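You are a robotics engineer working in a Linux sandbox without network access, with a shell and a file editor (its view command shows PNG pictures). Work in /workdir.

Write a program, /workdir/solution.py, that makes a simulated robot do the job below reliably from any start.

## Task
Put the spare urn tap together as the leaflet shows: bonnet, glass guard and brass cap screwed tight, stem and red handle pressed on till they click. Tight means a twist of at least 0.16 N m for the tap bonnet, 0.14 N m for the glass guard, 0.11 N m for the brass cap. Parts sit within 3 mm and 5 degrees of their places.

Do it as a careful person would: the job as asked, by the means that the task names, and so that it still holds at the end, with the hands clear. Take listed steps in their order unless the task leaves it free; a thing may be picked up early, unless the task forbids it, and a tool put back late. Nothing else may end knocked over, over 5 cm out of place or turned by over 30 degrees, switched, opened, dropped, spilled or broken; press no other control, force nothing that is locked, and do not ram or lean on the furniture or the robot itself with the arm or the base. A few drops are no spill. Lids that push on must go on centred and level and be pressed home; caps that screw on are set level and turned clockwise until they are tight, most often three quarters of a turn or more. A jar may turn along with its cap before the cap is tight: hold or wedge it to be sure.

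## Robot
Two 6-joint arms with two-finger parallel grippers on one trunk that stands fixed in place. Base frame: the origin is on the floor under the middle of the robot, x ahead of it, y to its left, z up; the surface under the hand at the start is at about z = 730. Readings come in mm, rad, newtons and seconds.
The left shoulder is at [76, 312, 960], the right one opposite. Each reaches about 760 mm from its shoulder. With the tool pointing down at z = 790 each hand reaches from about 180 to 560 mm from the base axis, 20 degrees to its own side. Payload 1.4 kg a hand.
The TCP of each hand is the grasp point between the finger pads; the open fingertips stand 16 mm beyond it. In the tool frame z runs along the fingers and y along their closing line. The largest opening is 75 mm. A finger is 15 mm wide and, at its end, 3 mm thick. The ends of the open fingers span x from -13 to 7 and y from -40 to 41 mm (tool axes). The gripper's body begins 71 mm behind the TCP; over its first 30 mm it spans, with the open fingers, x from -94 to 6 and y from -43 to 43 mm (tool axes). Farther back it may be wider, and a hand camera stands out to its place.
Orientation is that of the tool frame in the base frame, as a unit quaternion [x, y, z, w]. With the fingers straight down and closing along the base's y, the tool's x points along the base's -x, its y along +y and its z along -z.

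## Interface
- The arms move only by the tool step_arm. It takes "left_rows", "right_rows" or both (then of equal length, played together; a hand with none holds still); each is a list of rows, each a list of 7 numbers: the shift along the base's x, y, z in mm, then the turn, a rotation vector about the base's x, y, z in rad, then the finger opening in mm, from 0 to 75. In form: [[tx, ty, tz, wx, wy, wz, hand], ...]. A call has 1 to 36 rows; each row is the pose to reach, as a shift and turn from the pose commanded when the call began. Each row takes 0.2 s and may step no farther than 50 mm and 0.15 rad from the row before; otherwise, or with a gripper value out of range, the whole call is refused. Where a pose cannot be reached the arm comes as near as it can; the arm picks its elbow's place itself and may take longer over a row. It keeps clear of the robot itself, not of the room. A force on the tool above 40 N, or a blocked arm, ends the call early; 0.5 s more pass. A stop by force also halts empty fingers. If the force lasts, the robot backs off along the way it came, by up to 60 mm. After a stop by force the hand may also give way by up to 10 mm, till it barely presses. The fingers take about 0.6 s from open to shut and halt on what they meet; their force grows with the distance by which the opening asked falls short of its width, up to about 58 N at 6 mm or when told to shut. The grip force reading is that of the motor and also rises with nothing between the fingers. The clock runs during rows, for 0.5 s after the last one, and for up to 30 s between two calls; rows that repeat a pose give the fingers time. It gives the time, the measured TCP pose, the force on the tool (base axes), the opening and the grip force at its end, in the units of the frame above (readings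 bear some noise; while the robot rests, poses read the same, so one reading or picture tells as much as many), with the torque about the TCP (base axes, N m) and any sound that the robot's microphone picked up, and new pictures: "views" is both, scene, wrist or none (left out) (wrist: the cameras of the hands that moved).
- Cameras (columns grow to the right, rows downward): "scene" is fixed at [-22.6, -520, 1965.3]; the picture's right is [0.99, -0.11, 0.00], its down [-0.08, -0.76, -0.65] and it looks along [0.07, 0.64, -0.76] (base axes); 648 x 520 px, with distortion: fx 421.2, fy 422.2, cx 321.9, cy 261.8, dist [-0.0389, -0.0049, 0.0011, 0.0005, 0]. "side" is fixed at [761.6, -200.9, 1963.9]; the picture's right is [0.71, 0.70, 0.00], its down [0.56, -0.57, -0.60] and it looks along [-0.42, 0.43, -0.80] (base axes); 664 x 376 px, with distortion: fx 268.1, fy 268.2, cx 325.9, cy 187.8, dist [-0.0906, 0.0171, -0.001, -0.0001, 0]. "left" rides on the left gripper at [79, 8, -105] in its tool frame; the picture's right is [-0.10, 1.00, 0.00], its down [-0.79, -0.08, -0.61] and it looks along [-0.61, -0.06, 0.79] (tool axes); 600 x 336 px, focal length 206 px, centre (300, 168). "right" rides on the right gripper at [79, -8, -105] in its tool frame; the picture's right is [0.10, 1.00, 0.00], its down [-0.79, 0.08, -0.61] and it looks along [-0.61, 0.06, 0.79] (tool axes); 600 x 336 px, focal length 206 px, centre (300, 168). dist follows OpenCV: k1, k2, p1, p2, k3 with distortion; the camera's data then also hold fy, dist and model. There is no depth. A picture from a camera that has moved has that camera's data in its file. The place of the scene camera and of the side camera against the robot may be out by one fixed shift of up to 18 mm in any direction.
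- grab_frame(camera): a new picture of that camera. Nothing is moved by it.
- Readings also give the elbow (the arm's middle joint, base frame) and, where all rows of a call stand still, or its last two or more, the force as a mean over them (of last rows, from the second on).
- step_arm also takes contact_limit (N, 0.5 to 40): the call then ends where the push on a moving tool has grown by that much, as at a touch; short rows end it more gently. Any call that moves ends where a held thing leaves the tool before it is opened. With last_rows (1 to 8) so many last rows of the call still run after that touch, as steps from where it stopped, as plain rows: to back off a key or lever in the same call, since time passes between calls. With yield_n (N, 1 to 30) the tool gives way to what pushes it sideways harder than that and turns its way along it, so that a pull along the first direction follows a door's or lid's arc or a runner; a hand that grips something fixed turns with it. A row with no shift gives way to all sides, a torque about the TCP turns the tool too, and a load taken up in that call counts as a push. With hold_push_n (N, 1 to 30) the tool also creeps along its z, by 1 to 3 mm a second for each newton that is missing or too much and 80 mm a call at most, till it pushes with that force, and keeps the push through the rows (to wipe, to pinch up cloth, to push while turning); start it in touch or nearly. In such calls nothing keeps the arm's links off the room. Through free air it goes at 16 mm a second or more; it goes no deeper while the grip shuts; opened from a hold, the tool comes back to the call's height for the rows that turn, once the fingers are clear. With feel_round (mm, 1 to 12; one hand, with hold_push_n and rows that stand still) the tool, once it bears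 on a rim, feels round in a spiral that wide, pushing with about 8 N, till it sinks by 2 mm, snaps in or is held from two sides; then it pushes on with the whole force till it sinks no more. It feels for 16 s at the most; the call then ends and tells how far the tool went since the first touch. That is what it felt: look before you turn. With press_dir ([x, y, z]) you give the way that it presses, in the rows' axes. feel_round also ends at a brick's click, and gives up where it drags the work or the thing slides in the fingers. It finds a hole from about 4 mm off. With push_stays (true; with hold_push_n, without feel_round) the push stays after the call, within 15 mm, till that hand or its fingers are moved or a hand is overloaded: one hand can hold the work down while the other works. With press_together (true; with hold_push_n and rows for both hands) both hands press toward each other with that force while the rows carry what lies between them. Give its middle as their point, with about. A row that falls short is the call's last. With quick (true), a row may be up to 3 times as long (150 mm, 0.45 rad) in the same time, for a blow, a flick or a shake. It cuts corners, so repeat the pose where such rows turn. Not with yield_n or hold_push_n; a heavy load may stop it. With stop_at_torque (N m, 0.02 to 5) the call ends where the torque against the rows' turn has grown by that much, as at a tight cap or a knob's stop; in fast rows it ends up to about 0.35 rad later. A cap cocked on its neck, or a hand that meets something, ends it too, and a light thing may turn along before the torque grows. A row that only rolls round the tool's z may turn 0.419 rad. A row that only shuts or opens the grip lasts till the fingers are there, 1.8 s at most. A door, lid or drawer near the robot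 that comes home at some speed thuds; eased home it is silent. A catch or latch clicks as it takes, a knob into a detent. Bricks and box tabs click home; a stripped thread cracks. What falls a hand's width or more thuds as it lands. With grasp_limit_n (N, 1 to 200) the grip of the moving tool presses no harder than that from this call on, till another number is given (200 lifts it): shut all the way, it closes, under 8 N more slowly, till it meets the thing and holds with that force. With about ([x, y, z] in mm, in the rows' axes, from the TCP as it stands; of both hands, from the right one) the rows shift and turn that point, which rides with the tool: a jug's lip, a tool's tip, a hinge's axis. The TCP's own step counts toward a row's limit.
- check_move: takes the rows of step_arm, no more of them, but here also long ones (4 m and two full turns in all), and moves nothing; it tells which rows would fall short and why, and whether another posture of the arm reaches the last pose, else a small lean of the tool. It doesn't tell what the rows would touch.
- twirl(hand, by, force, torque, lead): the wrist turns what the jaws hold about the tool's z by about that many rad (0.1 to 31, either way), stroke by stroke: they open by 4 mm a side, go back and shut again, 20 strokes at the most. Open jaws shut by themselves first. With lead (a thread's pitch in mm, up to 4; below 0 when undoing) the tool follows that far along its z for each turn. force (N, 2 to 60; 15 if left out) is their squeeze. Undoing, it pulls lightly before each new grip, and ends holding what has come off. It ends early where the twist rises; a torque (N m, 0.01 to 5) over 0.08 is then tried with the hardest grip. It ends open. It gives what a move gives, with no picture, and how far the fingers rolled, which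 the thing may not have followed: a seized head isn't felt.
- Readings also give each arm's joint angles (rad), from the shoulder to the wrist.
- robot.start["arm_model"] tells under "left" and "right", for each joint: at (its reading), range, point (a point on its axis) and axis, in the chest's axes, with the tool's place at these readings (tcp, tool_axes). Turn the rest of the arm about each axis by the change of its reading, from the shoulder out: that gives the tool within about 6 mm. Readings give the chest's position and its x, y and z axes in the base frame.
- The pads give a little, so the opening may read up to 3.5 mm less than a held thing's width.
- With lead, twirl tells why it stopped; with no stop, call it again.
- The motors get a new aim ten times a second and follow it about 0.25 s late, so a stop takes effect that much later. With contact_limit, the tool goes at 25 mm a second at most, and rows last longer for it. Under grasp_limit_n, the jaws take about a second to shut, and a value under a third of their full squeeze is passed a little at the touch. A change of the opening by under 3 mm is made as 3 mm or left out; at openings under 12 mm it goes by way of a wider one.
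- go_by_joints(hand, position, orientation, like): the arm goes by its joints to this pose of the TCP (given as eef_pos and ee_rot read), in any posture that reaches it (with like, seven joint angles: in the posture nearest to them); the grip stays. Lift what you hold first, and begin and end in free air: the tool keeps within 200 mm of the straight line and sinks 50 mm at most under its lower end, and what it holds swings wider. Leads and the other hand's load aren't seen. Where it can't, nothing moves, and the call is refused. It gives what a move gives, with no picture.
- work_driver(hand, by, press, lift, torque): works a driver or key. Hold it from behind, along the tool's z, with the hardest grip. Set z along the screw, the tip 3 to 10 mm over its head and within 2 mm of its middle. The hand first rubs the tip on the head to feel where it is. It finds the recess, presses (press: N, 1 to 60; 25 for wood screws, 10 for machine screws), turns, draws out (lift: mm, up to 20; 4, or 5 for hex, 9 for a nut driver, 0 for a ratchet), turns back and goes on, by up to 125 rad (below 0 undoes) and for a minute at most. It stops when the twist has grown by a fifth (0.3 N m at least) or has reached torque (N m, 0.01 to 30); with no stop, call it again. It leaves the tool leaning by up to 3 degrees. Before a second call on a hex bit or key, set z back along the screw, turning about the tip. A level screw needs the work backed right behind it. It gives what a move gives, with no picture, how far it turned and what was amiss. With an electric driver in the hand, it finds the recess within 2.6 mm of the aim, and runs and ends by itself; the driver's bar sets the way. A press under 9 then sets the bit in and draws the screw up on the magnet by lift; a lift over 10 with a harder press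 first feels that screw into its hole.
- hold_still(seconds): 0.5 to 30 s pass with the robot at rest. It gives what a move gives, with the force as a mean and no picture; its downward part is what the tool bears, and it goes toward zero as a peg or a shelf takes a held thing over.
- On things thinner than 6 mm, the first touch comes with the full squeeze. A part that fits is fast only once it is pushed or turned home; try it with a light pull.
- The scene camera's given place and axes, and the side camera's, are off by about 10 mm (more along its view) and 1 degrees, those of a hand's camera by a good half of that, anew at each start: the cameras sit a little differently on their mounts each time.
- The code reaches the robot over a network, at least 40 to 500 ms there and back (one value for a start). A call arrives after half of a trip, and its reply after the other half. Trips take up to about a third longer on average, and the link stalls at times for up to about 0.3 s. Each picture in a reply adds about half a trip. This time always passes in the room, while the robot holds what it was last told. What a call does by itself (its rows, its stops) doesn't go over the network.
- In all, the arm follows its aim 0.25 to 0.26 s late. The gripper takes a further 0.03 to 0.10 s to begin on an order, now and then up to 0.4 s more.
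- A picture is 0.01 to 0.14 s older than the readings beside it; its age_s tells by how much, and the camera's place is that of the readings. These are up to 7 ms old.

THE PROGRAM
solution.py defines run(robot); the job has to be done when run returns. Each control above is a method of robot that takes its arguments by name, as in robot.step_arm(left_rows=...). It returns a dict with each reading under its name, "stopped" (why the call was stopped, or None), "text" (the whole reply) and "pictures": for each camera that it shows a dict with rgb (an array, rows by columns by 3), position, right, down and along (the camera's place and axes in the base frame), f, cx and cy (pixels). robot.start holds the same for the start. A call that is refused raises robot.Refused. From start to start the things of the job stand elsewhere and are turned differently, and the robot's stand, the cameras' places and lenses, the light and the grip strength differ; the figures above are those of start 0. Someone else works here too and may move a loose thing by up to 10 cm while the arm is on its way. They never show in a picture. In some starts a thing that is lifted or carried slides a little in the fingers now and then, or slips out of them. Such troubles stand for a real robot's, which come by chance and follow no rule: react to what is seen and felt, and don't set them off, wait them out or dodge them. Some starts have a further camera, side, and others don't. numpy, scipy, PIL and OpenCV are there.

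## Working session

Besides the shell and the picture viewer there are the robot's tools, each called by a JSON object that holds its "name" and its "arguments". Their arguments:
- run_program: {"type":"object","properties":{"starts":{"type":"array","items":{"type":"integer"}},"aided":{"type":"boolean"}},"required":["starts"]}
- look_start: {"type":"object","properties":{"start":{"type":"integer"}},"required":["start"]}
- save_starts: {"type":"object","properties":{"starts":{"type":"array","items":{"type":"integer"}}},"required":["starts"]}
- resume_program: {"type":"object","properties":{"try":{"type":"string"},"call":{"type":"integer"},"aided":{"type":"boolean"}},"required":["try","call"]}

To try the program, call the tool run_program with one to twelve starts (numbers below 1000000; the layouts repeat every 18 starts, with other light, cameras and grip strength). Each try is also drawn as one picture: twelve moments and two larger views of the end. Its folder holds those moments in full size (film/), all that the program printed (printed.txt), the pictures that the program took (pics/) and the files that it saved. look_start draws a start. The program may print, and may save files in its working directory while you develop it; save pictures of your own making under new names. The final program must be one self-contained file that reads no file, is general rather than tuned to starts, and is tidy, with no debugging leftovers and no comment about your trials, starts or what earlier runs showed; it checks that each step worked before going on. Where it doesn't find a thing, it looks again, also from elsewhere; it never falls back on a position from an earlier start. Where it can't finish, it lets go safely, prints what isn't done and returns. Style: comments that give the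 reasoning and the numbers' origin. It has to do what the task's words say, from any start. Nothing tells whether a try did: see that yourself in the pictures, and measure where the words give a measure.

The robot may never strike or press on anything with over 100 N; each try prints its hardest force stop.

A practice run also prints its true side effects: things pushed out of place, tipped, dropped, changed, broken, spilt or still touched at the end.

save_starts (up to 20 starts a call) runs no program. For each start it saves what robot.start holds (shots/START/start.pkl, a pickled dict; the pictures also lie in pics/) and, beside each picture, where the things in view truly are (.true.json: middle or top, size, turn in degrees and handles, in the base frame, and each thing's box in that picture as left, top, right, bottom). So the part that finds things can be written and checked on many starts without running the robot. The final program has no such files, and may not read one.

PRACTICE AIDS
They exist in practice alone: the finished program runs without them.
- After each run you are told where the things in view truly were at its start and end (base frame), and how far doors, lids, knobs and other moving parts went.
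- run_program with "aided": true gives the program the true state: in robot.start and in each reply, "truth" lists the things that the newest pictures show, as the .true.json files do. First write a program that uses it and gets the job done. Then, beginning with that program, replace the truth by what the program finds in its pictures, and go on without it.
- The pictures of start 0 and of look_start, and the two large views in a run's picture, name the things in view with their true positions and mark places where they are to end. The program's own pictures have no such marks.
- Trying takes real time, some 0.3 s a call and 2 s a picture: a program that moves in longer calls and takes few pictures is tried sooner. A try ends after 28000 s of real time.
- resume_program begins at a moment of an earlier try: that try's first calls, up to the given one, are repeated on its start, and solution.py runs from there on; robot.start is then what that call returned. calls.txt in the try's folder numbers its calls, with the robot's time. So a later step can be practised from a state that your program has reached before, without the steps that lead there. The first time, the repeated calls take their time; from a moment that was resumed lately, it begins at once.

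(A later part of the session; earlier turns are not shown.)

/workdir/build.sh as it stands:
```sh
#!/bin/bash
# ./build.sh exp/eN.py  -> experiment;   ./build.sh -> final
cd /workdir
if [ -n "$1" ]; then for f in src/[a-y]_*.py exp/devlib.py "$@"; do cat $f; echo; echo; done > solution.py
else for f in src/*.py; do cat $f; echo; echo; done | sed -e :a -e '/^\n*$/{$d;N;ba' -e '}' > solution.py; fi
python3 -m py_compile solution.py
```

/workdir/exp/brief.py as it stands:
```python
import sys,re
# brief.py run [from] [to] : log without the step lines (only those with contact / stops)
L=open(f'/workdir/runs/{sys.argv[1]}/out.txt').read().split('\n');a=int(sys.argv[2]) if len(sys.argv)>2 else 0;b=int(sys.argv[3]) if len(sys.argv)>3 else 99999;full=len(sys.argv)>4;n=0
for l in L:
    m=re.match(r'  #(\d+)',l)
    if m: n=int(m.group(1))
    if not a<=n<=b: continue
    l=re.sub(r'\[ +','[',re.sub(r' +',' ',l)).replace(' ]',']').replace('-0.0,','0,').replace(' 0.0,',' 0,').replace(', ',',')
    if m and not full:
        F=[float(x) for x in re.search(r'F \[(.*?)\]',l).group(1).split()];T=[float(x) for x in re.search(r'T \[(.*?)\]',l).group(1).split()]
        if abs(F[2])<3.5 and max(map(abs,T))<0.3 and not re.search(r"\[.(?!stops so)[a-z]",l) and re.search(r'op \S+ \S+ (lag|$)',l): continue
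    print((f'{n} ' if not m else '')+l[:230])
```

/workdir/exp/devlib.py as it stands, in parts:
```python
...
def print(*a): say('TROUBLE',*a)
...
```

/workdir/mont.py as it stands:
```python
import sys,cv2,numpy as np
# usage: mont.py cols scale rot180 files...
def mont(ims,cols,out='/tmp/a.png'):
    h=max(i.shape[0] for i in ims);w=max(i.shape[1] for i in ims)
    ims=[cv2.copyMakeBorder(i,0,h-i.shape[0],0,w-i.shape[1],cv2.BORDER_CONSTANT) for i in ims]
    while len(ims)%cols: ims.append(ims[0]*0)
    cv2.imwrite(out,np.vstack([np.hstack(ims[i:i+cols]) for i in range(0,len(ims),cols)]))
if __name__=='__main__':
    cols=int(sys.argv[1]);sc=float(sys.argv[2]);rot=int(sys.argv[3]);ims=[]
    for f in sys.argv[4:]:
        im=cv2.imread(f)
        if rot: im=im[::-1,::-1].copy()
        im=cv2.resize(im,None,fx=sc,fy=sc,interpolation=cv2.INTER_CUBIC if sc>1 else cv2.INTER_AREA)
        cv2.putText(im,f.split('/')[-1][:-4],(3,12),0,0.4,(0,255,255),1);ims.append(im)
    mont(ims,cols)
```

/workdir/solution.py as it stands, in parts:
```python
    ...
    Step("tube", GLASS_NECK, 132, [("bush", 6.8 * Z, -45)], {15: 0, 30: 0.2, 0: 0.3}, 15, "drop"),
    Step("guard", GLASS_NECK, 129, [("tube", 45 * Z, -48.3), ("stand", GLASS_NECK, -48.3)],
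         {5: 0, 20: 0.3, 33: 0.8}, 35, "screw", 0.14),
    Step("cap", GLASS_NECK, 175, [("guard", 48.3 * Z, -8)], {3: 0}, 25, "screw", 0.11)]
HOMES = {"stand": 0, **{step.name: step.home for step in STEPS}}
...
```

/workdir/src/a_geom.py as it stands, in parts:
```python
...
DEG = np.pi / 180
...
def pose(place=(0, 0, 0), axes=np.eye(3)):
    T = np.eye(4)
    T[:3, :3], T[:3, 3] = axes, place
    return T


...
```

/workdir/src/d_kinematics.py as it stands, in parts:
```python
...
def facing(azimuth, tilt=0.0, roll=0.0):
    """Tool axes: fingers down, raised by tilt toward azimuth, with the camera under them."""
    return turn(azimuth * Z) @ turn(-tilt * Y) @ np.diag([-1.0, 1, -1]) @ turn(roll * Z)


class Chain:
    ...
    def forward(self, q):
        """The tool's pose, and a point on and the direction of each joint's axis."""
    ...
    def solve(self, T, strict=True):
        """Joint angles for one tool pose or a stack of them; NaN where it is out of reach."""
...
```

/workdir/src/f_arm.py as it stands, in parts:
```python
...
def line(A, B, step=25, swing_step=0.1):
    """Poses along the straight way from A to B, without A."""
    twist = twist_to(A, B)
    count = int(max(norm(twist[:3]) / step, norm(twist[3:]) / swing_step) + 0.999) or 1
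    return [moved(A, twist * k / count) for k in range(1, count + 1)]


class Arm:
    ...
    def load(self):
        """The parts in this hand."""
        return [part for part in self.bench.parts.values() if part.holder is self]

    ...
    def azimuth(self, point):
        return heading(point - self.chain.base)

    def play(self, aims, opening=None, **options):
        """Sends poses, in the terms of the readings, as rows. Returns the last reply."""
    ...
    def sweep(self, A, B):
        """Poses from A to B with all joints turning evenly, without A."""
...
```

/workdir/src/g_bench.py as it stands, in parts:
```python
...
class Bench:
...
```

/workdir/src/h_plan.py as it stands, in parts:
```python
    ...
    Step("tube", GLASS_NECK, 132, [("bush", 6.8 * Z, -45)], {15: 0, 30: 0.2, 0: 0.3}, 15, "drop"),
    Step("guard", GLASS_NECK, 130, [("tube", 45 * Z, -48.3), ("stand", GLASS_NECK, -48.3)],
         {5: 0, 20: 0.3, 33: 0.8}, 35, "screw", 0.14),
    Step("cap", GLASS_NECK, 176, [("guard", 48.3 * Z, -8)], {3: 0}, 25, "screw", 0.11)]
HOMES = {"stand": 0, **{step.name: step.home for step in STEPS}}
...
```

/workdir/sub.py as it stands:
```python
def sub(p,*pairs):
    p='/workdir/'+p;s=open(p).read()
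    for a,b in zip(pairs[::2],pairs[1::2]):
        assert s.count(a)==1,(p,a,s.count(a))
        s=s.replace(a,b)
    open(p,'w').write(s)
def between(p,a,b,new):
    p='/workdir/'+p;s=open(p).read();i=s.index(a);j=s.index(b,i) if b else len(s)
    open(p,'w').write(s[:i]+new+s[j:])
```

```bash
cd /workdir
python3 - <<'E'
from sub import *
sub('src/h_plan.py','GLASS_NECK, 129,','GLASS_NECK, 130,','GLASS_NECK, 175,','GLASS_NECK, 176,')
E
python3 exp/brief.py 017_start8 108 144 full | grep -v "^[0-9]* *sight . [a-z]* sup0.00" | sed 's/T \[[^]]*\]//; s/ step//' | cut -c1-150; python3 exp/brief.py 017_start11 278 372 | grep "sight . guard\|descend" | cut -c1-130; cd runs/017_start8; python3 ../../mont.py 5 0.8 0 $(ls v01[0-4]*bush* | tail -10)
```

```text
 #108 t187 r (10,[43.1,189.9,71.6,0,0,0.7,0.0]) p [511.4 54.8 873.4] F [0.4 0.6 2.]  op 16.0 6.4 lag [-0. -0.1 0.5 0.2 -0.3 -0.3]
108  sight r bush sup0.43 seen0.77 moved [0.1 0.1 -0.1 -0.1 0.1 0.] err [-0.2 0.3 -0.6] tilt0:0 z118
 #110 t188 r (1,[-0.9,-0.1,-8.7,0,0,0,0.0]) p [508.7 53.7 862.4] F [3.7 1.9 1.4]  op 16.0 5.8 lag [-1.9 -1.1 -1.8 -0.4 0.2 -0.2]
 #111 t189 l (1,[0.0,0,0,0,0,0,0.0]) {'grasp_limit_n': 200} p [270.1 378.1 927.3] F [0. -0.2 0.1]  op 0.0 44.9 lag [-1.2 -2.1 -1.2 -0. 0. -0.2]
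 #112 t194 l (17,[112.7,-280.1,-25.9,-0.6,-0.7,-1.4,0.0]) p [382.7 100.6 901.7] F [-0.2 -0.1 -0.2]  op 0.0 45.6 lag [-1.2 0.5 -1. 0.4 0.2 0.6]
112 EV #112 observer 225 r a30 [3. -0. 19.] w17
112  sight l bush sup0.88 seen0.67 moved [-0.3 -0.4 -0. 0.1 -0. 0.] err [-0.3 0.3 -0.3] tilt0:1 z107
112  sight r bush sup0.36 seen0.76 moved [-0. 0. 0.1 -0.1 0. -0.] err [-0.1 0.2 -0.4] tilt0:1 z107
 #115 t196 r (1,[0.6,0.6,-1.8,0,0,0,0.0]) p [510.1 53.8 862.5] F [-4.5 -2.8 -0.2]  op 16.0 6.3 lag [-1.1 -1.7 0.1 -0.6 0.2 -0.4]
 #116 t197 r (1,[-0.1,1.0,-3.6,0,0,0,0.0]) p [510. 55.7 856.5] F [3. 1.3 0.8]  op 16.0 6.5 lag [-1.1 -0.8 -2.3 -0.6 0.2 -0.3]
 #117 t198 r (1,[0.6,-0.2,0.7,0,0,0,0.0]) p [510.9 56. 858.1] F [-5. -3.6 -0.7]  op 16.0 6.6 lag [-0.8 -0.3 -1.4 -0.5 0.1 -0.3]
 #118 t199 r (1,[-0.3,-0.5,-0.9,0,0,0,0.0]) p [510.1 55.3 856.3] F [4.3 3.5 0.3]  op 16.0 6.9 lag [-1.4 -0.5 -2.3 -0.6 0.4 -0.4]
 #119 t200 r (1,[0.6,0.2,0.8,0,0,0,0.0]) p [511.4 55.7 857.8] F [5.7 3.4 -0.4]  op 16.0 6.1 lag [-0.6 -0.4 -1.6 -0.4 0.1 -0.2]
119  sight l bush sup0.88 seen0.64 moved [-0.6 -0.4 -0.9 0.5 -0.3 -0.] err [0.9 -0.9 -0.] tilt1:0 z101
119  sight r bush sup0.45 seen0.75 moved [0. -0. -0. -0.1 0. 0.] err [0.4 -0.7 -0.4] tilt1:0 z101
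 #122 t202 r (1,[0.4,0,-1.3,0,0,0,0.0]) p [512.6 56.2 859.4] F [-5.4 -2.7 -1.]  op 16.0 6.8 lag [0.2 0.1 1.3 0.3 -0.3 0.]
 #123 t203 r (1,[-0.8,-0.5,-2.9,0,0,0,0.0]) p [511.7 56.3 855.9] F [-6.6 -4.9 -0.5]  op 16.0 6.9 lag [0.1 0.7 0.8 0.4 -0.3 0.]
 #124 t204 r (1,[0.1,-0.6,0.3,0,0,0,0.0]) p [512. 54.9 856.2] F [-6.4 -2.9 -0.4]  op 16.0 6.4 lag [0.3 -0.1 0.7 0.4 -0. -0.1]
 #125 t205 r (1,[-0.2,0.8,0,0,0,0,0.0]) p [511.8 56.7 857.] F [3.4 2.4 -0.1]  op 16.0 6.7 lag [0.3 0.9 1.5 0.2 0.1 -0.1]
 #126 t206 r (1,[-0.1,-1.0,-0.9,0,0,0,0.0]) p [510.8 54.8 853.4] F [6.4 4. 0.3]  op 16.0 6.2 lag [-0.6 -0.1 -1.2 0.1 0.1 -0.2]
 #127 t207 r (1,[1.0,1.0,2.7,0,0,0,0.0]) p [511.1 56.3 856.3] F [-1.7 -1.9 -1.4]  op 16.0 6.5 lag [-1.3 0.4 -0.9 0.1 0.1 -0.1]
 #128 t208 r (1,[0.6,-0.5,-0.3,0,0,0,0.0]) p [512.2 56.6 858.1] F [-2.9 -1.7 -0.3]  op 16.0 6.4 lag [-0.8 1.3 1.1 0.3 -0.3 -0.1]
 #129 t209 r (1,[-0.5,-0.9,-2.1,0,0,0,0.0]) p [512.8 55.1 857.3] F [0.9 1. 0.7]  op 16.0 6.2 lag [0.3 0.6 2.4 0.3 -0.3 -0.3]
 #130 t210 r (1,[-0.4,0.2,-1.5,0,0,0,0.0]) p [510.5 54.6 853.4] F [-2.1 -1.5 -0.1]  op 16.0 6.0 lag [-1.6 -0.1 0. 0.1 0.1 -0.2]
 #131 t211 r (1,[1.5,1.0,0.8,0,0,0,0.0]) p [511.2 55.5 854.2] F [-6.4 -3.7 0.4]  op 16.0 6.5 lag [-2.4 -0.2 0. -0.1 0.3 -0.1]
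 #132 t212 r (1,[0.5,0.3,-1.5,0,0,0,0.0]) p [512.4 56.2 853.6] F [1. 0. 2.8]  op 16.0 6.0 lag [-1.7 0.3 0.9 -0.2 0.3 -0.1]
 #133 t213 r (1,[-0.8,-0.4,-0.9,0,0,0,0.0]) p [510.6 54.5 850.3] F [6.6 4.1 0.]  op 16.0 6.3 lag [-2.7 -1. -1.5 -0.4 0.4 -0.2]
 #134 t214 r (1,[1.1,1.3,2.3,0,0,0,0.0]) p [514.1 56. 854.8] F [-6. -3.4 -0.8]  op 16.0 5.9 lag [-0.3 -0.8 0.8 -0.2 0. -0.3]
 #135 t215 r (1,[0.0,0,-2.3,0,0,0,0.0]) p [514.1 56.1 853.8] F [1.1 0.5 0.2]  op 16.0 5.7 lag [-0.3 -0.7 2.1 -0.2 0. -0.3]
 #136 t216 r (1,[0,-0.1,-3.6,0,0,0,0.0]) p [512.8 55.9 849.5] F [4.5 3.7 2.2]  op 16.0 5.8 lag [-1.6 -0.9 1.4 -0.2 0.4 -0.2]
 #137 t217 r (1,[1.3,0.2,-1.7,0,0,0,0.0]) p [512.6 55.7 848.5] F [-4.3 -3.2 3.3]  op 16.0 5.4 lag [-3.1 -1.2 2.1 -0.3 0.7 -0.2]
 #138 t218 r (1,[1.5,0.4,-0.7,0,0,0,0.0]) p [512.8 55.3 846.1] F [-1.3 -0.1 2.7]  op 16.0 5.1 lag [-4.4 -2. 0.4 -0.1 1. -0.3]
 #139 t219 r (1,[1.3,0.8,1.7,0,0,0,0.0]) p [512.8 55.7 846.5] F [-6.8 -4.8 -0.3]  op 16.0 5.6 lag [-5.7 -2.4 -1. -0.3 1.6 -0.3]
139 EV #139 descend True h90.2 gate98.2 until91.5 F-0.3
139  sight l bush sup0.73 seen0.13 BAD moved [0. 0. 0. 0. 0. 0.] err [-0.1 -0.9 -5.8] tilt0:22 z96
139  sight r bush sup0.06 seen0.25 BAD moved [0. 0. 0. 0. 0. 0.] err [-0.2 -0.3 -4.9] tilt0:22 z96
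139 EV #141 entered h91.1 true(1,1,z96 yaw106 tilt22)
 #142 t222 r (1,[0.0,0,0,0,0,0,25.0]) {'grasp_limit_n': 200} p [515.9 57.2 847.6] F [-5.3 -3.2 -0.2]  op 24.7 0.1 lag [-2.6 -0.9 0.1 -0.2 0.7 -0.3]
 #143 t223 r (5,[-8.2,-10.0,46.9,0,0,0,25.0]) p [509. 48.1 891.4] F [-2.6 -1.1 -2.9]  op 24.7 0.0 lag [-1.3 -0. -3. -0. 0.2 -0.1]
143 CHECKPOINT bush_on call 143
143  sight r bush sup0.77 seen0.54 moved [0. -0. 0.2 0. -0. -0.] err [0.8 1.2 -1.8] tilt0:30 z95
143 EV #144 gauge 2.2 true(-1,-1,z95 yaw109 tilt30)
143 CHECKPOINT bush call 144
143 EV ===== tube
281  sight r guard sup0.75 seen0.65 moved [0.3 -0. 0.6 -0. -0. 0.] err [-0.4 -0.7 -0.4] tilt0:0 z147
281  sight l guard sup0.64 seen0.61 moved [0. 0.1 -0.2 -0. 0. 0.] err [-0.5 -0.7 -0.3] tilt0:0 z147
295 EV #295 descend False h137.1 gate139.7 until127.0 F7.0
299  sight r guard sup0.45 seen0.58 moved [0.2 -0. 0.6 1.8 2.5 -0.] err [-0. -2.3 -1.3] tilt2:2 z140
299  sight l guard sup0.61 seen0.62 moved [-0. -0. 0. -0. 0.2 0.1] err [0.3 -2. -1.2] tilt2:2 z140
305  sight r guard sup0.66 seen0.39 moved [-0.4 -0. -0.6 -1.9 -2.7 0.] err [0.2 0.1 0.4] tilt2:5 z138
305  sight l guard sup0.60 seen0.60 moved [0.1 0. -0.2 -0.1 -0.3 0.1] err [0. -0.2 -0.3] tilt3:5 z138
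319 EV #319 descend False h135.5 gate139.7 until127.0 F7.4
323  sight r guard sup0.59 seen0.52 moved [-0.1 0.3 0.5 1.6 2.2 -0.] err [1. 0. -2.2] tilt1:3 z140
323  sight l guard sup0.60 seen0.63 moved [-0.1 -0.1 0.2 0.1 0.4 0.1] err [0.5 -0.5 -1.3] tilt1:3 z140
330  sight r guard sup0.73 seen0.58 moved [-0.7 0.3 -0.4 -0.5 -0.7 0.1] err [0.3 -0.4 -1.4] tilt1:1 z141
330  sight l guard sup0.61 seen0.62 moved [-0.1 -0.1 0.2 -0.1 -0.1 -0.] err [0.3 -0.4 -1.2] tilt1:1 z141
345 EV #345 descend False h137.0 gate139.7 until127.0 F6.9
349  sight r guard sup0.53 seen0.45 moved [0. 0.1 0.4 -0. -0. 0.] err [-0.1 -1.6 -0.6] tilt1:2 z140
349  sight l guard sup0.65 seen0.55 moved [-0. -0. 0.1 0.1 0.4 0.] err [-0. -1.5 -0.6] tilt1:2 z140
356  sight r guard sup0.75 seen0.53 moved [-0.5 0.2 -0.2 0.4 0.5 0.1] err [0.9 -0.1 -0.9] tilt1:2 z142
356  sight l guard sup0.64 seen0.62 moved [0. 0. 0. 0. 0. 0.] err [0.8 -0.1 -0.9] tilt1:2 z142
366 EV #366 descend False h133.8 gate139.7 until127.0 F8.2
369  sight r guard sup0.64 seen0.54 moved [-0.1 0.3 0.4 0.2 0.2 0.] err [0.8 1. -0.8] tilt0:0 z136
369  sight l guard sup0.62 seen0.62 moved [0. 0. -0.1 0. 0. -0.] err [0.6 0.7 -0.6] tilt0:0 z136
```

View /tmp/a.png

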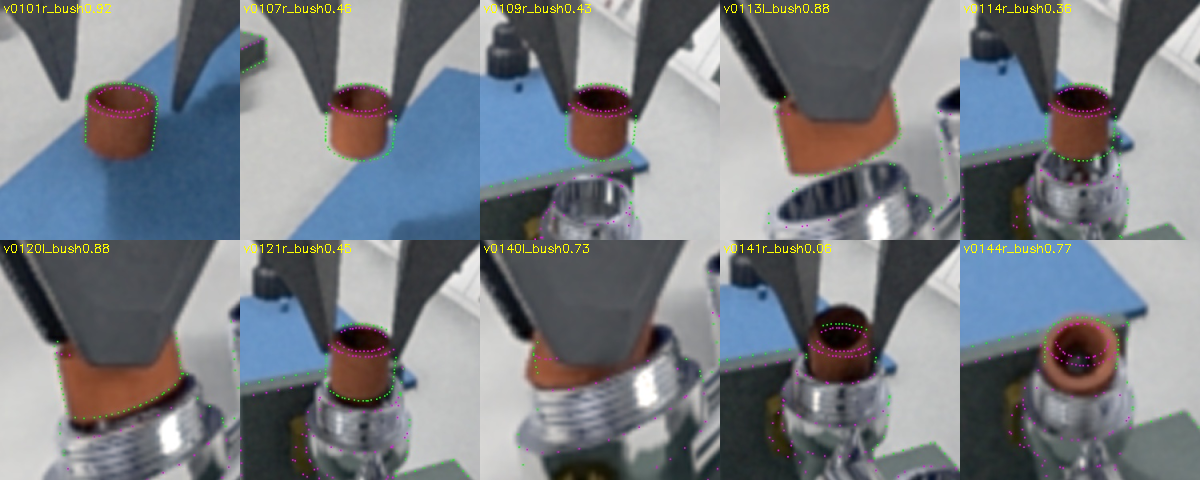

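```bash
cd /workdir && cat > exp/e11.py <<'E'
def main(robot):
    b=Bench(robot);a=b.arms[1];rng=np.random.default_rng(0);L=[]
    T=pose([500,20,960],facing(a.azimuth(np.array([500,20,0])),40*DEG))
    a.play(a.sweep(a.aim,T));q0=a.chain.solve(a.aim);q=q0.copy();d=np.ones(6)
    for k in range(260):
        d=np.where(rng.random(6)<0.3,-d,d);d=np.where(abs(q-q0)>0.06,-np.sign(q-q0),d)
        s=d*np.exp(rng.uniform(np.log(0.0007),np.log(0.02),6));n=int(rng.choice([1,1,3,6]))
        r=a.play([a.chain.forward(q+s*(i+1)/n)[0] for i in range(n)]);q=q+s
        L.append(dict(q=q.copy(),s=s,n=n,got=a.chain.solve(a.reading),j=r['right_joint angles'],t=r['time_s']))
    pickle.dump(L,open('joints.pkl','wb'))
E
./build.sh exp/e11.py
```

```text
(no output)
```

{"name": "run_program", "arguments": {"starts": [8,3]}}

```text
start 8: the program ran to its end; ended at 376 s after 261 calls; force stops 0; side effects: none; picture: runs/018_start8/film.png
truly, at the start (base frame, mm): tap service stand middle [516.0, 39.0, 776.0], turned -2.0 degrees; silicone seat middle [491.0, 360.0, 741.0], turned -179.0 degrees; tap spring middle [427.0, 298.0, 746.0], turned 77.0 degrees; rubber bush middle [473.0, -137.0, 745.0], turned 77.0 degrees; sight glass tube middle [473.0, -240.0, 783.0], turned -90.0 degrees; tap stem middle [411.0, 328.0, 737.0], turned -45.0 degrees; tap bonnet middle [577.0, 327.0, 758.0], turned 84.0 degrees; red tap handle middle [481.0, 256.0, 745.0], turned 38.0 degrees; glass guard middle [607.0, -267.0, 751.0], turned -42.0 degrees; brass cap middle [561.0, -191.0, 746.0], turned -78.0 degrees; second tap parts board middle [518.0, -200.0, 744.0], turned -90.0 degrees; first tap parts board middle [518.0, 250.0, 740.0], turned -90.0 degrees
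truly, at the end (base frame, mm): tap service stand middle [516.0, 39.0, 776.0], turned -2.0 degrees; silicone seat middle [491.0, 360.0, 741.0], turned -179.0 degrees; tap spring middle [427.0, 298.0, 746.0], turned 77.0 degrees; rubber bush middle [473.0, -137.0, 745.0], turned 77.0 degrees; sight glass tube middle [473.0, -240.0, 783.0], turned -90.0 degrees; tap stem middle [411.0, 328.0, 737.0], turned -45.0 degrees; tap bonnet middle [577.0, 327.0, 758.0], turned 84.0 degrees; red tap handle middle [481.0, 256.0, 745.0], turned 38.0 degrees; glass guard middle [607.0, -267.0, 751.0], turned -42.0 degrees; brass cap middle [561.0, -191.0, 746.0], turned -78.0 degrees; first tap parts board middle [518.0, 250.0, 740.0], turned -90.0 degrees; second tap parts board middle [518.0, -200.0, 744.0], turned -90.0 degrees

start 3: the program ran to its end; ended at 326 s after 261 calls; force stops 0; side effects: none; picture: runs/018_start3/film.png
truly, at the start (base frame, mm): tap service stand middle [511.0, 105.0, 776.0], turned 24.0 degrees; silicone seat middle [559.0, 245.0, 752.0], turned -73.0 degrees; rubber bush middle [523.0, -130.0, 745.0], turned -70.0 degrees; sight glass tube middle [523.0, -190.0, 783.0], turned -90.0 degrees; tap stem middle [532.0, 347.0, 745.0], turned -157.0 degrees; tap bonnet middle [661.0, 279.0, 758.0], turned 31.0 degrees; red tap handle middle [481.0, 352.0, 745.0], turned 123.0 degrees; glass guard middle [666.0, -88.0, 750.0], turned 154.0 degrees; brass cap middle [616.0, -196.0, 746.0], turned -145.0 degrees; first tap parts board middle [568.0, 300.0, 740.0], turned -90.0 degrees
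truly, at the end (base frame, mm): tap service stand middle [511.0, 105.0, 776.0], turned 24.0 degrees; silicone seat middle [559.0, 245.0, 752.0], turned -73.0 degrees; tap spring middle [581.0, 342.0, 746.0], turned 141.0 degrees; rubber bush middle [523.0, -130.0, 745.0], turned -70.0 degrees; sight glass tube middle [523.0, -190.0, 783.0], turned -90.0 degrees; tap stem middle [532.0, 347.0, 745.0], turned -157.0 degrees; tap bonnet middle [661.0, 279.0, 758.0], turned 31.0 degrees; red tap handle middle [481.0, 352.0, 745.0], turned 123.0 degrees; glass guard middle [666.0, -88.0, 750.0], turned 154.0 degrees; brass cap middle [616.0, -196.0, 746.0], turned -145.0 degrees; second tap parts board middle [568.0, -150.0, 744.0], turned -90.0 degrees; first tap parts board middle [568.0, 300.0, 740.0], turned -90.0 degrees
```

```bash
cd /workdir && cat > /tmp/t.py <<'E'
import pickle,numpy as np,cv2
ims=[]
for d in ('018_start8','018_start3'):
    L=pickle.load(open(f'/workdir/runs/{d}/joints.pkl','rb'));print(L[5]['j'],L[5]['got'])
    q=np.array([l['q'] for l in L])*1e3;g=np.array([l['got'] for l in L])*1e3;n=np.array([l['n'] for l in L])[1:]
    before=q[1:]-g[:-1];after=q[1:]-g[1:]
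    row=[]
    for j in range(6):
        im=np.full((220,220,3),255,np.uint8);cv2.line(im,(110,0),(110,220),(200,200,200));cv2.line(im,(0,110),(220,110),(200,200,200))
        for t in (-10,-5,5,10): cv2.line(im,(0,110-int(t*8)),(220,110-int(t*8)),(235,235,235))
        for x,y,m in zip(before[:,j],after[:,j],n): cv2.circle(im,(int(110+x*5),int(110-y*8)),1,{1:(0,0,255),3:(0,160,0),6:(255,0,0)}[m],-1)
        cv2.rectangle(im,(0,0),(219,219),(0,0,0));row.append(im)
    ims.append(np.hstack(row))
cv2.imwrite('/tmp/a.png',np.vstack(ims))
E
python3 /tmp/t.py
```

```text
[0.625, 0.593, 0.0, 1.23, 0.588, 1.539, -0.017] [ 0.62409876  0.59192319  1.23297071  0.58475083  0.03195013 -0.01799694]
[0.623, 0.59, 0.0, 1.241, 0.585, 1.539, -0.014] [ 0.62324057  0.59059102  1.24109533  0.58414995  0.03239294 -0.01337297]
```

View /tmp/a.png

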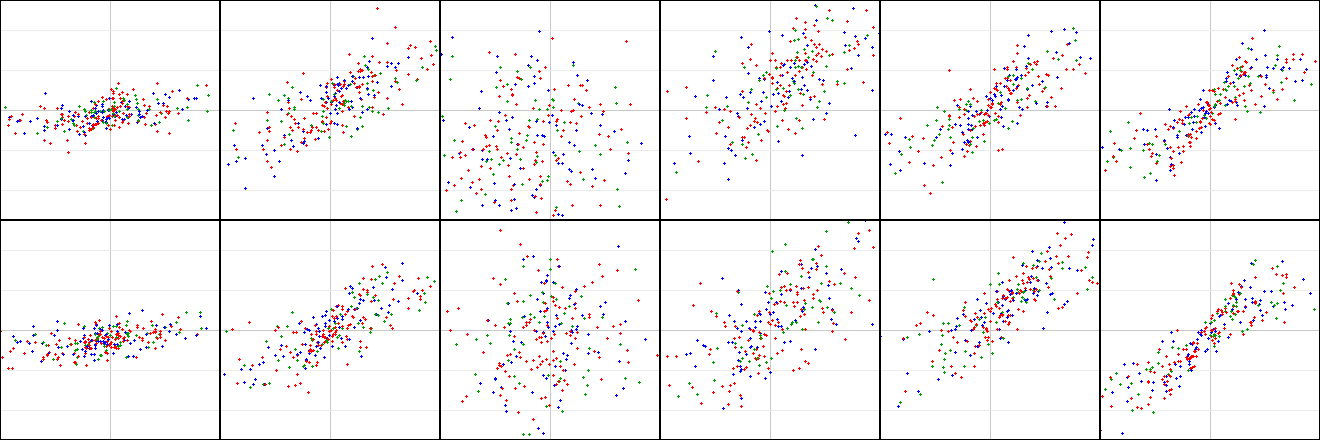

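```bash
cd /workdir; ls; wc -l src/*.py; cat build.sh
```

```text
__pycache__
build.sh
cal
dev.py
exp
mont.py
pics
runs
shots
solution.py
src
start0
sub.py
tools.py
  178 src/a_geom.py
   95 src/b_shapes.py
  319 src/c_vision.py
   98 src/d_kinematics.py
  115 src/e_world.py
  240 src/f_arm.py
  250 src/g_bench.py
  239 src/h_plan.py
  152 src/i_find.py
   88 src/j_handle.py
  107 src/k_fit.py
  109 src/l_finish.py
   69 src/m_job.py
 2059 total
#!/bin/bash
# ./build.sh exp/eN.py  -> experiment;   ./build.sh -> final
cd /workdir
if [ -n "$1" ]; then for f in src/[a-y]_*.py exp/devlib.py "$@"; do cat $f; echo; echo; done > solution.py
else for f in src/*.py; do cat $f; echo; echo; done | sed -e :a -e '/^\n*$/{$d;N;ba' -e '}' > solution.py; fi
python3 -m py_compile solution.py
```

```bash
cd /workdir; cat src/a_geom.py src/b_shapes.py
```

```text
import os

os.environ.setdefault("OMP_NUM_THREADS", "1")  # the arrays are small; threads only slow them

from copy import copy
from functools import cached_property, lru_cache
from itertools import product, takewhile

import cv2
import numpy as np
from scipy.linalg import block_diag
from scipy.spatial import ConvexHull
from scipy.spatial.transform import Rotation

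# ----------------------------------------------------------------------------------------------
# Geometry. Lengths are in mm. A pose is a 4x4 matrix; a twist is a shift and a rotation vector
# in base axes, about the origin of the pose that it moves.
# ----------------------------------------------------------------------------------------------
DEG = np.pi / 180
X, Y, Z = np.eye(3)
norm = np.linalg.norm


def unit(v):
    return v / max(norm(v), 1e-12)


def turn(vector):
    return cv2.Rodrigues(np.asarray(vector, float))[0]


def turn_of(matrix):
    return Rotation.from_matrix(matrix[:3, :3]).as_rotvec()


def angle(a, b):
    return np.arctan2(norm(np.cross(a, b)), np.dot(a, b))


def wrap(a, period=2 * np.pi):
    return (a + period / 2) % period - period / 2


def heading(v):
    return np.arctan2(v[1], v[0])


def swing(a, b):
    """The shortest rotation that takes direction a to direction b."""
    axis = np.cross(a, b)
    if norm(axis) < 1e-9:
        axis = np.cross(a, X if abs(a[0]) < 0.9 else Y)
    return turn(unit(axis) * angle(a, b))


def pose(place=(0, 0, 0), axes=np.eye(3)):
    T = np.eye(4)
    T[:3, :3], T[:3, 3] = axes, place
    return T


FLIP = pose(axes=turn(np.pi * X))


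def inv(T):
    return pose(-T[:3, :3].T @ T[:3, 3], T[:3, :3].T)


def carry(T, points):
    return np.asarray(points, float) @ T[:3, :3].T + T[:3, 3]


def moved(T, twist):
    return pose(T[:3, 3] + twist[:3], turn(twist[3:]) @ T[:3, :3])


def shifted(T, shift):
    return pose(T[:3, 3] + shift, T[:3, :3])


def turned_about(T, point, rotation):
    return pose(point + rotation @ (T[:3, 3] - point), rotation @ T[:3, :3])


def twist_to(A, B):
    """The twist that takes pose A to pose B."""
    return np.r_[B[:3, 3] - A[:3, 3], turn_of(B[:3, :3] @ A[:3, :3].T)]


def lever(offset):
    """Restates a twist about a point that lies at offset from its present one."""
    M = np.eye(6)
    M[:3, 3:] = np.cross(np.eye(3), offset).T
    return M


def spread(shift, rotation, axes=np.eye(3)):
    """Six twists, as columns: one standard deviation (mm, degrees) along and about the axes."""
    return np.kron(np.eye(2), axes) * np.r_[np.ones(3) * shift, np.ones(3) * rotation * DEG]


def box(xs, ys, zs):
    return np.array([(x, y, z) for x in xs for y in ys for z in zs], float)


def lathe(profile, at=(0, 0), sides=28):
    """Corners of a convex turned solid, from (height, radius) pairs."""
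    a = np.arange(sides) * 2 * np.pi / sides
    grow = 2 / (1 + np.cos(np.pi / sides))  # the polygon straddles the circle
    return np.vstack([np.c_[at[0] + r * grow * np.cos(a), at[1] + r * grow * np.sin(a), 0 * a + z]
                      for z, r in profile])


class Shape:
    """A thing's form as a union of convex solids, each given as (material, corners).

    mouths are the rims of holes in its ends, as (z, radius)."""

    def __init__(self, solids, mouths=()):
        self.solids, self.mouths = solids, mouths
        self.materials = sorted({material for material, _ in solids})
        self.corners = np.vstack([corners for _, corners in solids])
        self.radius = norm(self.corners, axis=1).max()
        planes, ends, faces, kinds, owners = [], [], [], [], []
        for number, (material, corners) in enumerate(solids):
            hull = ConvexHull(corners)
            planes.append(np.unique(hull.equations.round(5), axis=0))
            for k in range(3):
                first, second = hull.equations[:, :3], hull.equations[hull.neighbors[:, k], :3]
                real = (hull.neighbors[:, k] > np.arange(len(first))) & (
                    (first * second).sum(1) < 1 - 1e-7)
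                ends.append(corners[np.delete(hull.simplices, k, axis=1)[real]])
                faces.append(np.stack([first[real], second[real]], 1))
                kinds += [self.materials.index(material)] * real.sum()
                owners += [number] * real.sum()
        self.planes = np.vstack(planes).astype(np.float32)
        self.first_plane = np.cumsum([0] + [len(p) for p in planes[:-1]])
        faces = np.vstack(faces)
        sharp = (faces[:, 0] * faces[:, 1]).sum(1) < np.cos(55 * DEG)
        for z, radius in mouths:
            ring = lathe([(z, radius)])
            ends.append(np.stack([ring, np.roll(ring, 1, 0)], 1))
            faces = np.vstack([faces, np.tile(np.sign(z) * Z, (len(ring), 2, 1))])
            sharp = np.r_[sharp, np.ones(len(ring), bool)]
            kinds += kinds[-1:] * len(ring)
            owners += [owners[-1] + 1] * len(ring)
        self.ends, self.faces, self.sharp = np.vstack(ends), faces, sharp
        self.kinds, self.owners = np.array(kinds), np.array(owners)

    def first_hit(self, eye, points):
        """How far along the way from the eye to each point the shape is met (1: at the point)."""
        gap = -(self.planes[:, :3] @ eye.astype(np.float32) + self.planes[:, 3])
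        rate = self.planes[:, :3] @ (points - eye).astype(np.float32).T
        reach = gap[:, None] / np.where(rate == 0, np.float32(1e-9), rate)
        enter = np.maximum.reduceat(np.where(rate < 0, reach, 0), self.first_plane)
        leave = np.minimum.reduceat(np.where(rate < 0, np.inf, reach), self.first_plane)
        return np.where(enter < leave, enter, np.inf).min(0)

    def distance(self, points):
        """A lower bound of each point's distance from the shape; negative inside it."""
        height = self.planes[:, :3] @ points.astype(np.float32).T + self.planes[:, 3:]
        return np.maximum.reduceat(height, self.first_plane).min(0)

    @cached_property
    def hull(self):
        return self.corners[ConvexHull(self.corners).vertices]

    @cached_property
    def skin(self):
        """Points on the shape's surface, about 4 mm apart."""
        points = []
        for _, corners in self.solids:
            for a, b, c in corners[ConvexHull(corners).simplices]:
                steps = int(max(norm(b - a), norm(c - a), norm(c - b)) / 3) + 2
                u, v = np.mgrid[0:1:steps * 1j, 0:1:steps * 1j].reshape(2, -1, 1)
                points.append((a + u * (b - a) + v * (c - a))[(u + v)[:, 0] < 1.001])
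        points = np.vstack(points)
        return points[np.unique((points / 4).round(), axis=0, return_index=True)[1]]
# ----------------------------------------------------------------------------------------------
# The shapes of the gripper and of the things of the job, measured in hand camera pictures
# ----------------------------------------------------------------------------------------------
TABLE = 730.0

# Sections of a finger, tip first: z, front x, back x, and the y beyond half the opening of its
# front inner, front outer and back edge.
FINGER = [(16, 4.4, -5.9, 0.1, 2.7, 0.1), (11, 4.6, -11.4, 0.3, 3.6, 0.0),
          (-11.2, 5.3, -30.6, 0.9, 7.0, 0.8), (-22, 5.6, -40.2, 2.0, 11.1, 1.5),
          (-40, 6.2, -55.6, 4.0, 18.0, 2.4), (-53.6, 6.7, -78, 5.5, 23.0, 3.8),
          (-62.3, 6.9, -92, 6.0, 23.1, 6.0)]


def finger_solids(opening):
    solids = []
    for side in (1, -1):
        sections = [np.array([(x, side * (opening / 2 + y), z) for x, y in
                              ((front, inner), (front, outer), (back, rear), (back, rear + 1.2))])
                    for z, front, back, inner, outer, rear in FINGER]
        solids += [("finger", np.vstack(pair)) for pair in zip(sections, sections[1:])]
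    carriage = box((-10, 6.5), (opening / 2 - 34.5, opening / 2 + 22), (-69.3, -63.6))
    return solids + [("finger", carriage)]


PALM = ("finger", box((-94, 10), (-62, 62), (-101, -69)))


@lru_cache(maxsize=32)
def gripper(opening):
    """What a hand's own camera sees of it."""
    return Shape(finger_solids(opening) + [PALM])


@lru_cache(maxsize=32)
def bulk(opening):
    """All of a hand that could touch something: fingers, body, wrist motors and camera. What is
    far from the fingertips is some 8 mm oversize, as its place is less sure."""
    return Shape(finger_solids(opening) + [
        ("finger", box((-102, 14), (-52, 52), (-108, -58))),
        ("finger", box((-12, 12), (-opening / 2 - 28, opening / 2 + 28), (-100, -58))),
        ("finger", lathe([(-215, 44), (-101, 44)], (-44, 0), sides=8)),
        ("finger", box((0, 79), (-14, 14), (-125, -95))),
        ("finger", box((57, 101), (-30, 30), (-130, -92)))])


def along_y(corners, height):
    return corners[:, [0, 2, 1]] + height * Z


# The stand's origin is on the table under the middle of its plate; its wall is toward +y.
TAP_NECK = np.array([0, -34.9, 87.3])
GLASS_NECK = np.array([0, 19.2, 91.4])
STAND = Shape([
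    ("green", box((-69.8, 69.8), (-60.7, 60.7), (0.8, 14.2))),
    ("green", box((-29.4, 29.4), (45.6, 52.6), (13, 78.6))),
    ("brass", along_y(lathe([(38.2, 13.5), (60, 13.5)], sides=16), 57.3)),
    ("chrome", along_y(lathe([(-35, 8.7), (67.1, 8.7)], sides=16), 57.3)),
    ("chrome", lathe([(49.3, 13.6), (76, 13.6)], TAP_NECK)),
    ("chrome", lathe([(75, 12.7), (87.2, 12.7)], TAP_NECK)),
    ("chrome", lathe([(71, 15.2), (81, 15.2)], GLASS_NECK)),
    ("chrome", lathe([(80, 11.4), (91.3, 11.4)], GLASS_NECK))])
BOARD_TOP = 8.0
BOARD = ("blue", box((-99.8, 99.8), (-79.8, 79.8), (0.2, BOARD_TOP - 0.2)))
TUBE_CUP = np.array([-45, -40, BOARD_TOP])


def peg(x, y, radius, top):
    return "blue", lathe([(BOARD_TOP - 1, radius), (top, radius)], (x, y), sides=12)


BOARDS = [Shape([BOARD, peg(-55, 40, 9, 20), peg(0, -5, 3.7, 14), peg(55, 40, 3.7, 14)]),
          Shape([BOARD, peg(*TUBE_CUP[:2], 10.5, 28)])]


def rounded(x, y, low, high, r):
    ball = [r * unit(np.array(way)) for way in product((-1, 0, 1), repeat=3) if any(way)]
    return (box((r - x, x - r), (r - y, y - r), (low + r, high - r))[:, None] + ball).reshape(-1, 3)


# Each part's origin is at its middle, and its z points up once it is fitted.
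PARTS = {
    "seat": Shape([("white", lathe([(-14.1, 6.2), (-9.7, 10.5), (14.1, 10.5)]))], [(14.1, 4.3)]),
    "stem": Shape([("black", lathe([(-28.1, 3.8), (28.1, 3.8)], sides=16)),
                   ("black", lathe([(-10.9, 7.65), (-7.6, 7.65)]))]),
    "spring": Shape([("chrome", lathe([(-7.9, 6.5), (7.9, 6.5)]))]),
    "bonnet": Shape([("black", lathe([(-19.9, 17.6), (-0.5, 17.6), (4.8, 12.8)])),
                     ("black", lathe([(4, 12.55), (17.7, 11.8), (19.9, 10)]))],
                    [(19.9, 4.5), (-19.9, 13.5)]),
    "handle": Shape([("red", lathe([(-27.9, 7.75), (-11, 7.75)])),
                     ("red", rounded(8.7, 4.8, -11.3, 27.9, 3.5))], [(-27.9, 4.2)]),
    "bush": Shape([("orange", lathe([(-6.8, 9.6), (6.8, 9.8)]))], [(6.8, 7), (-6.8, 3.7)]),
    "tube": Shape([("glass", lathe([(-45, 6.5), (45, 6.5)]))]),
    "guard": Shape([("chrome", lathe([(-48.3, 15.5), (-34.5, 15.5), (-31, 12.5)])),
                    ("chrome", lathe([(-32, 12.5), (38, 12.5), (48.3, 12)]))]),
    "cap": Shape([("brass", lathe([(-8, 15.7), (5.8, 15.7), (8, 14.7)]))], [(-8, 12.5)])}
```

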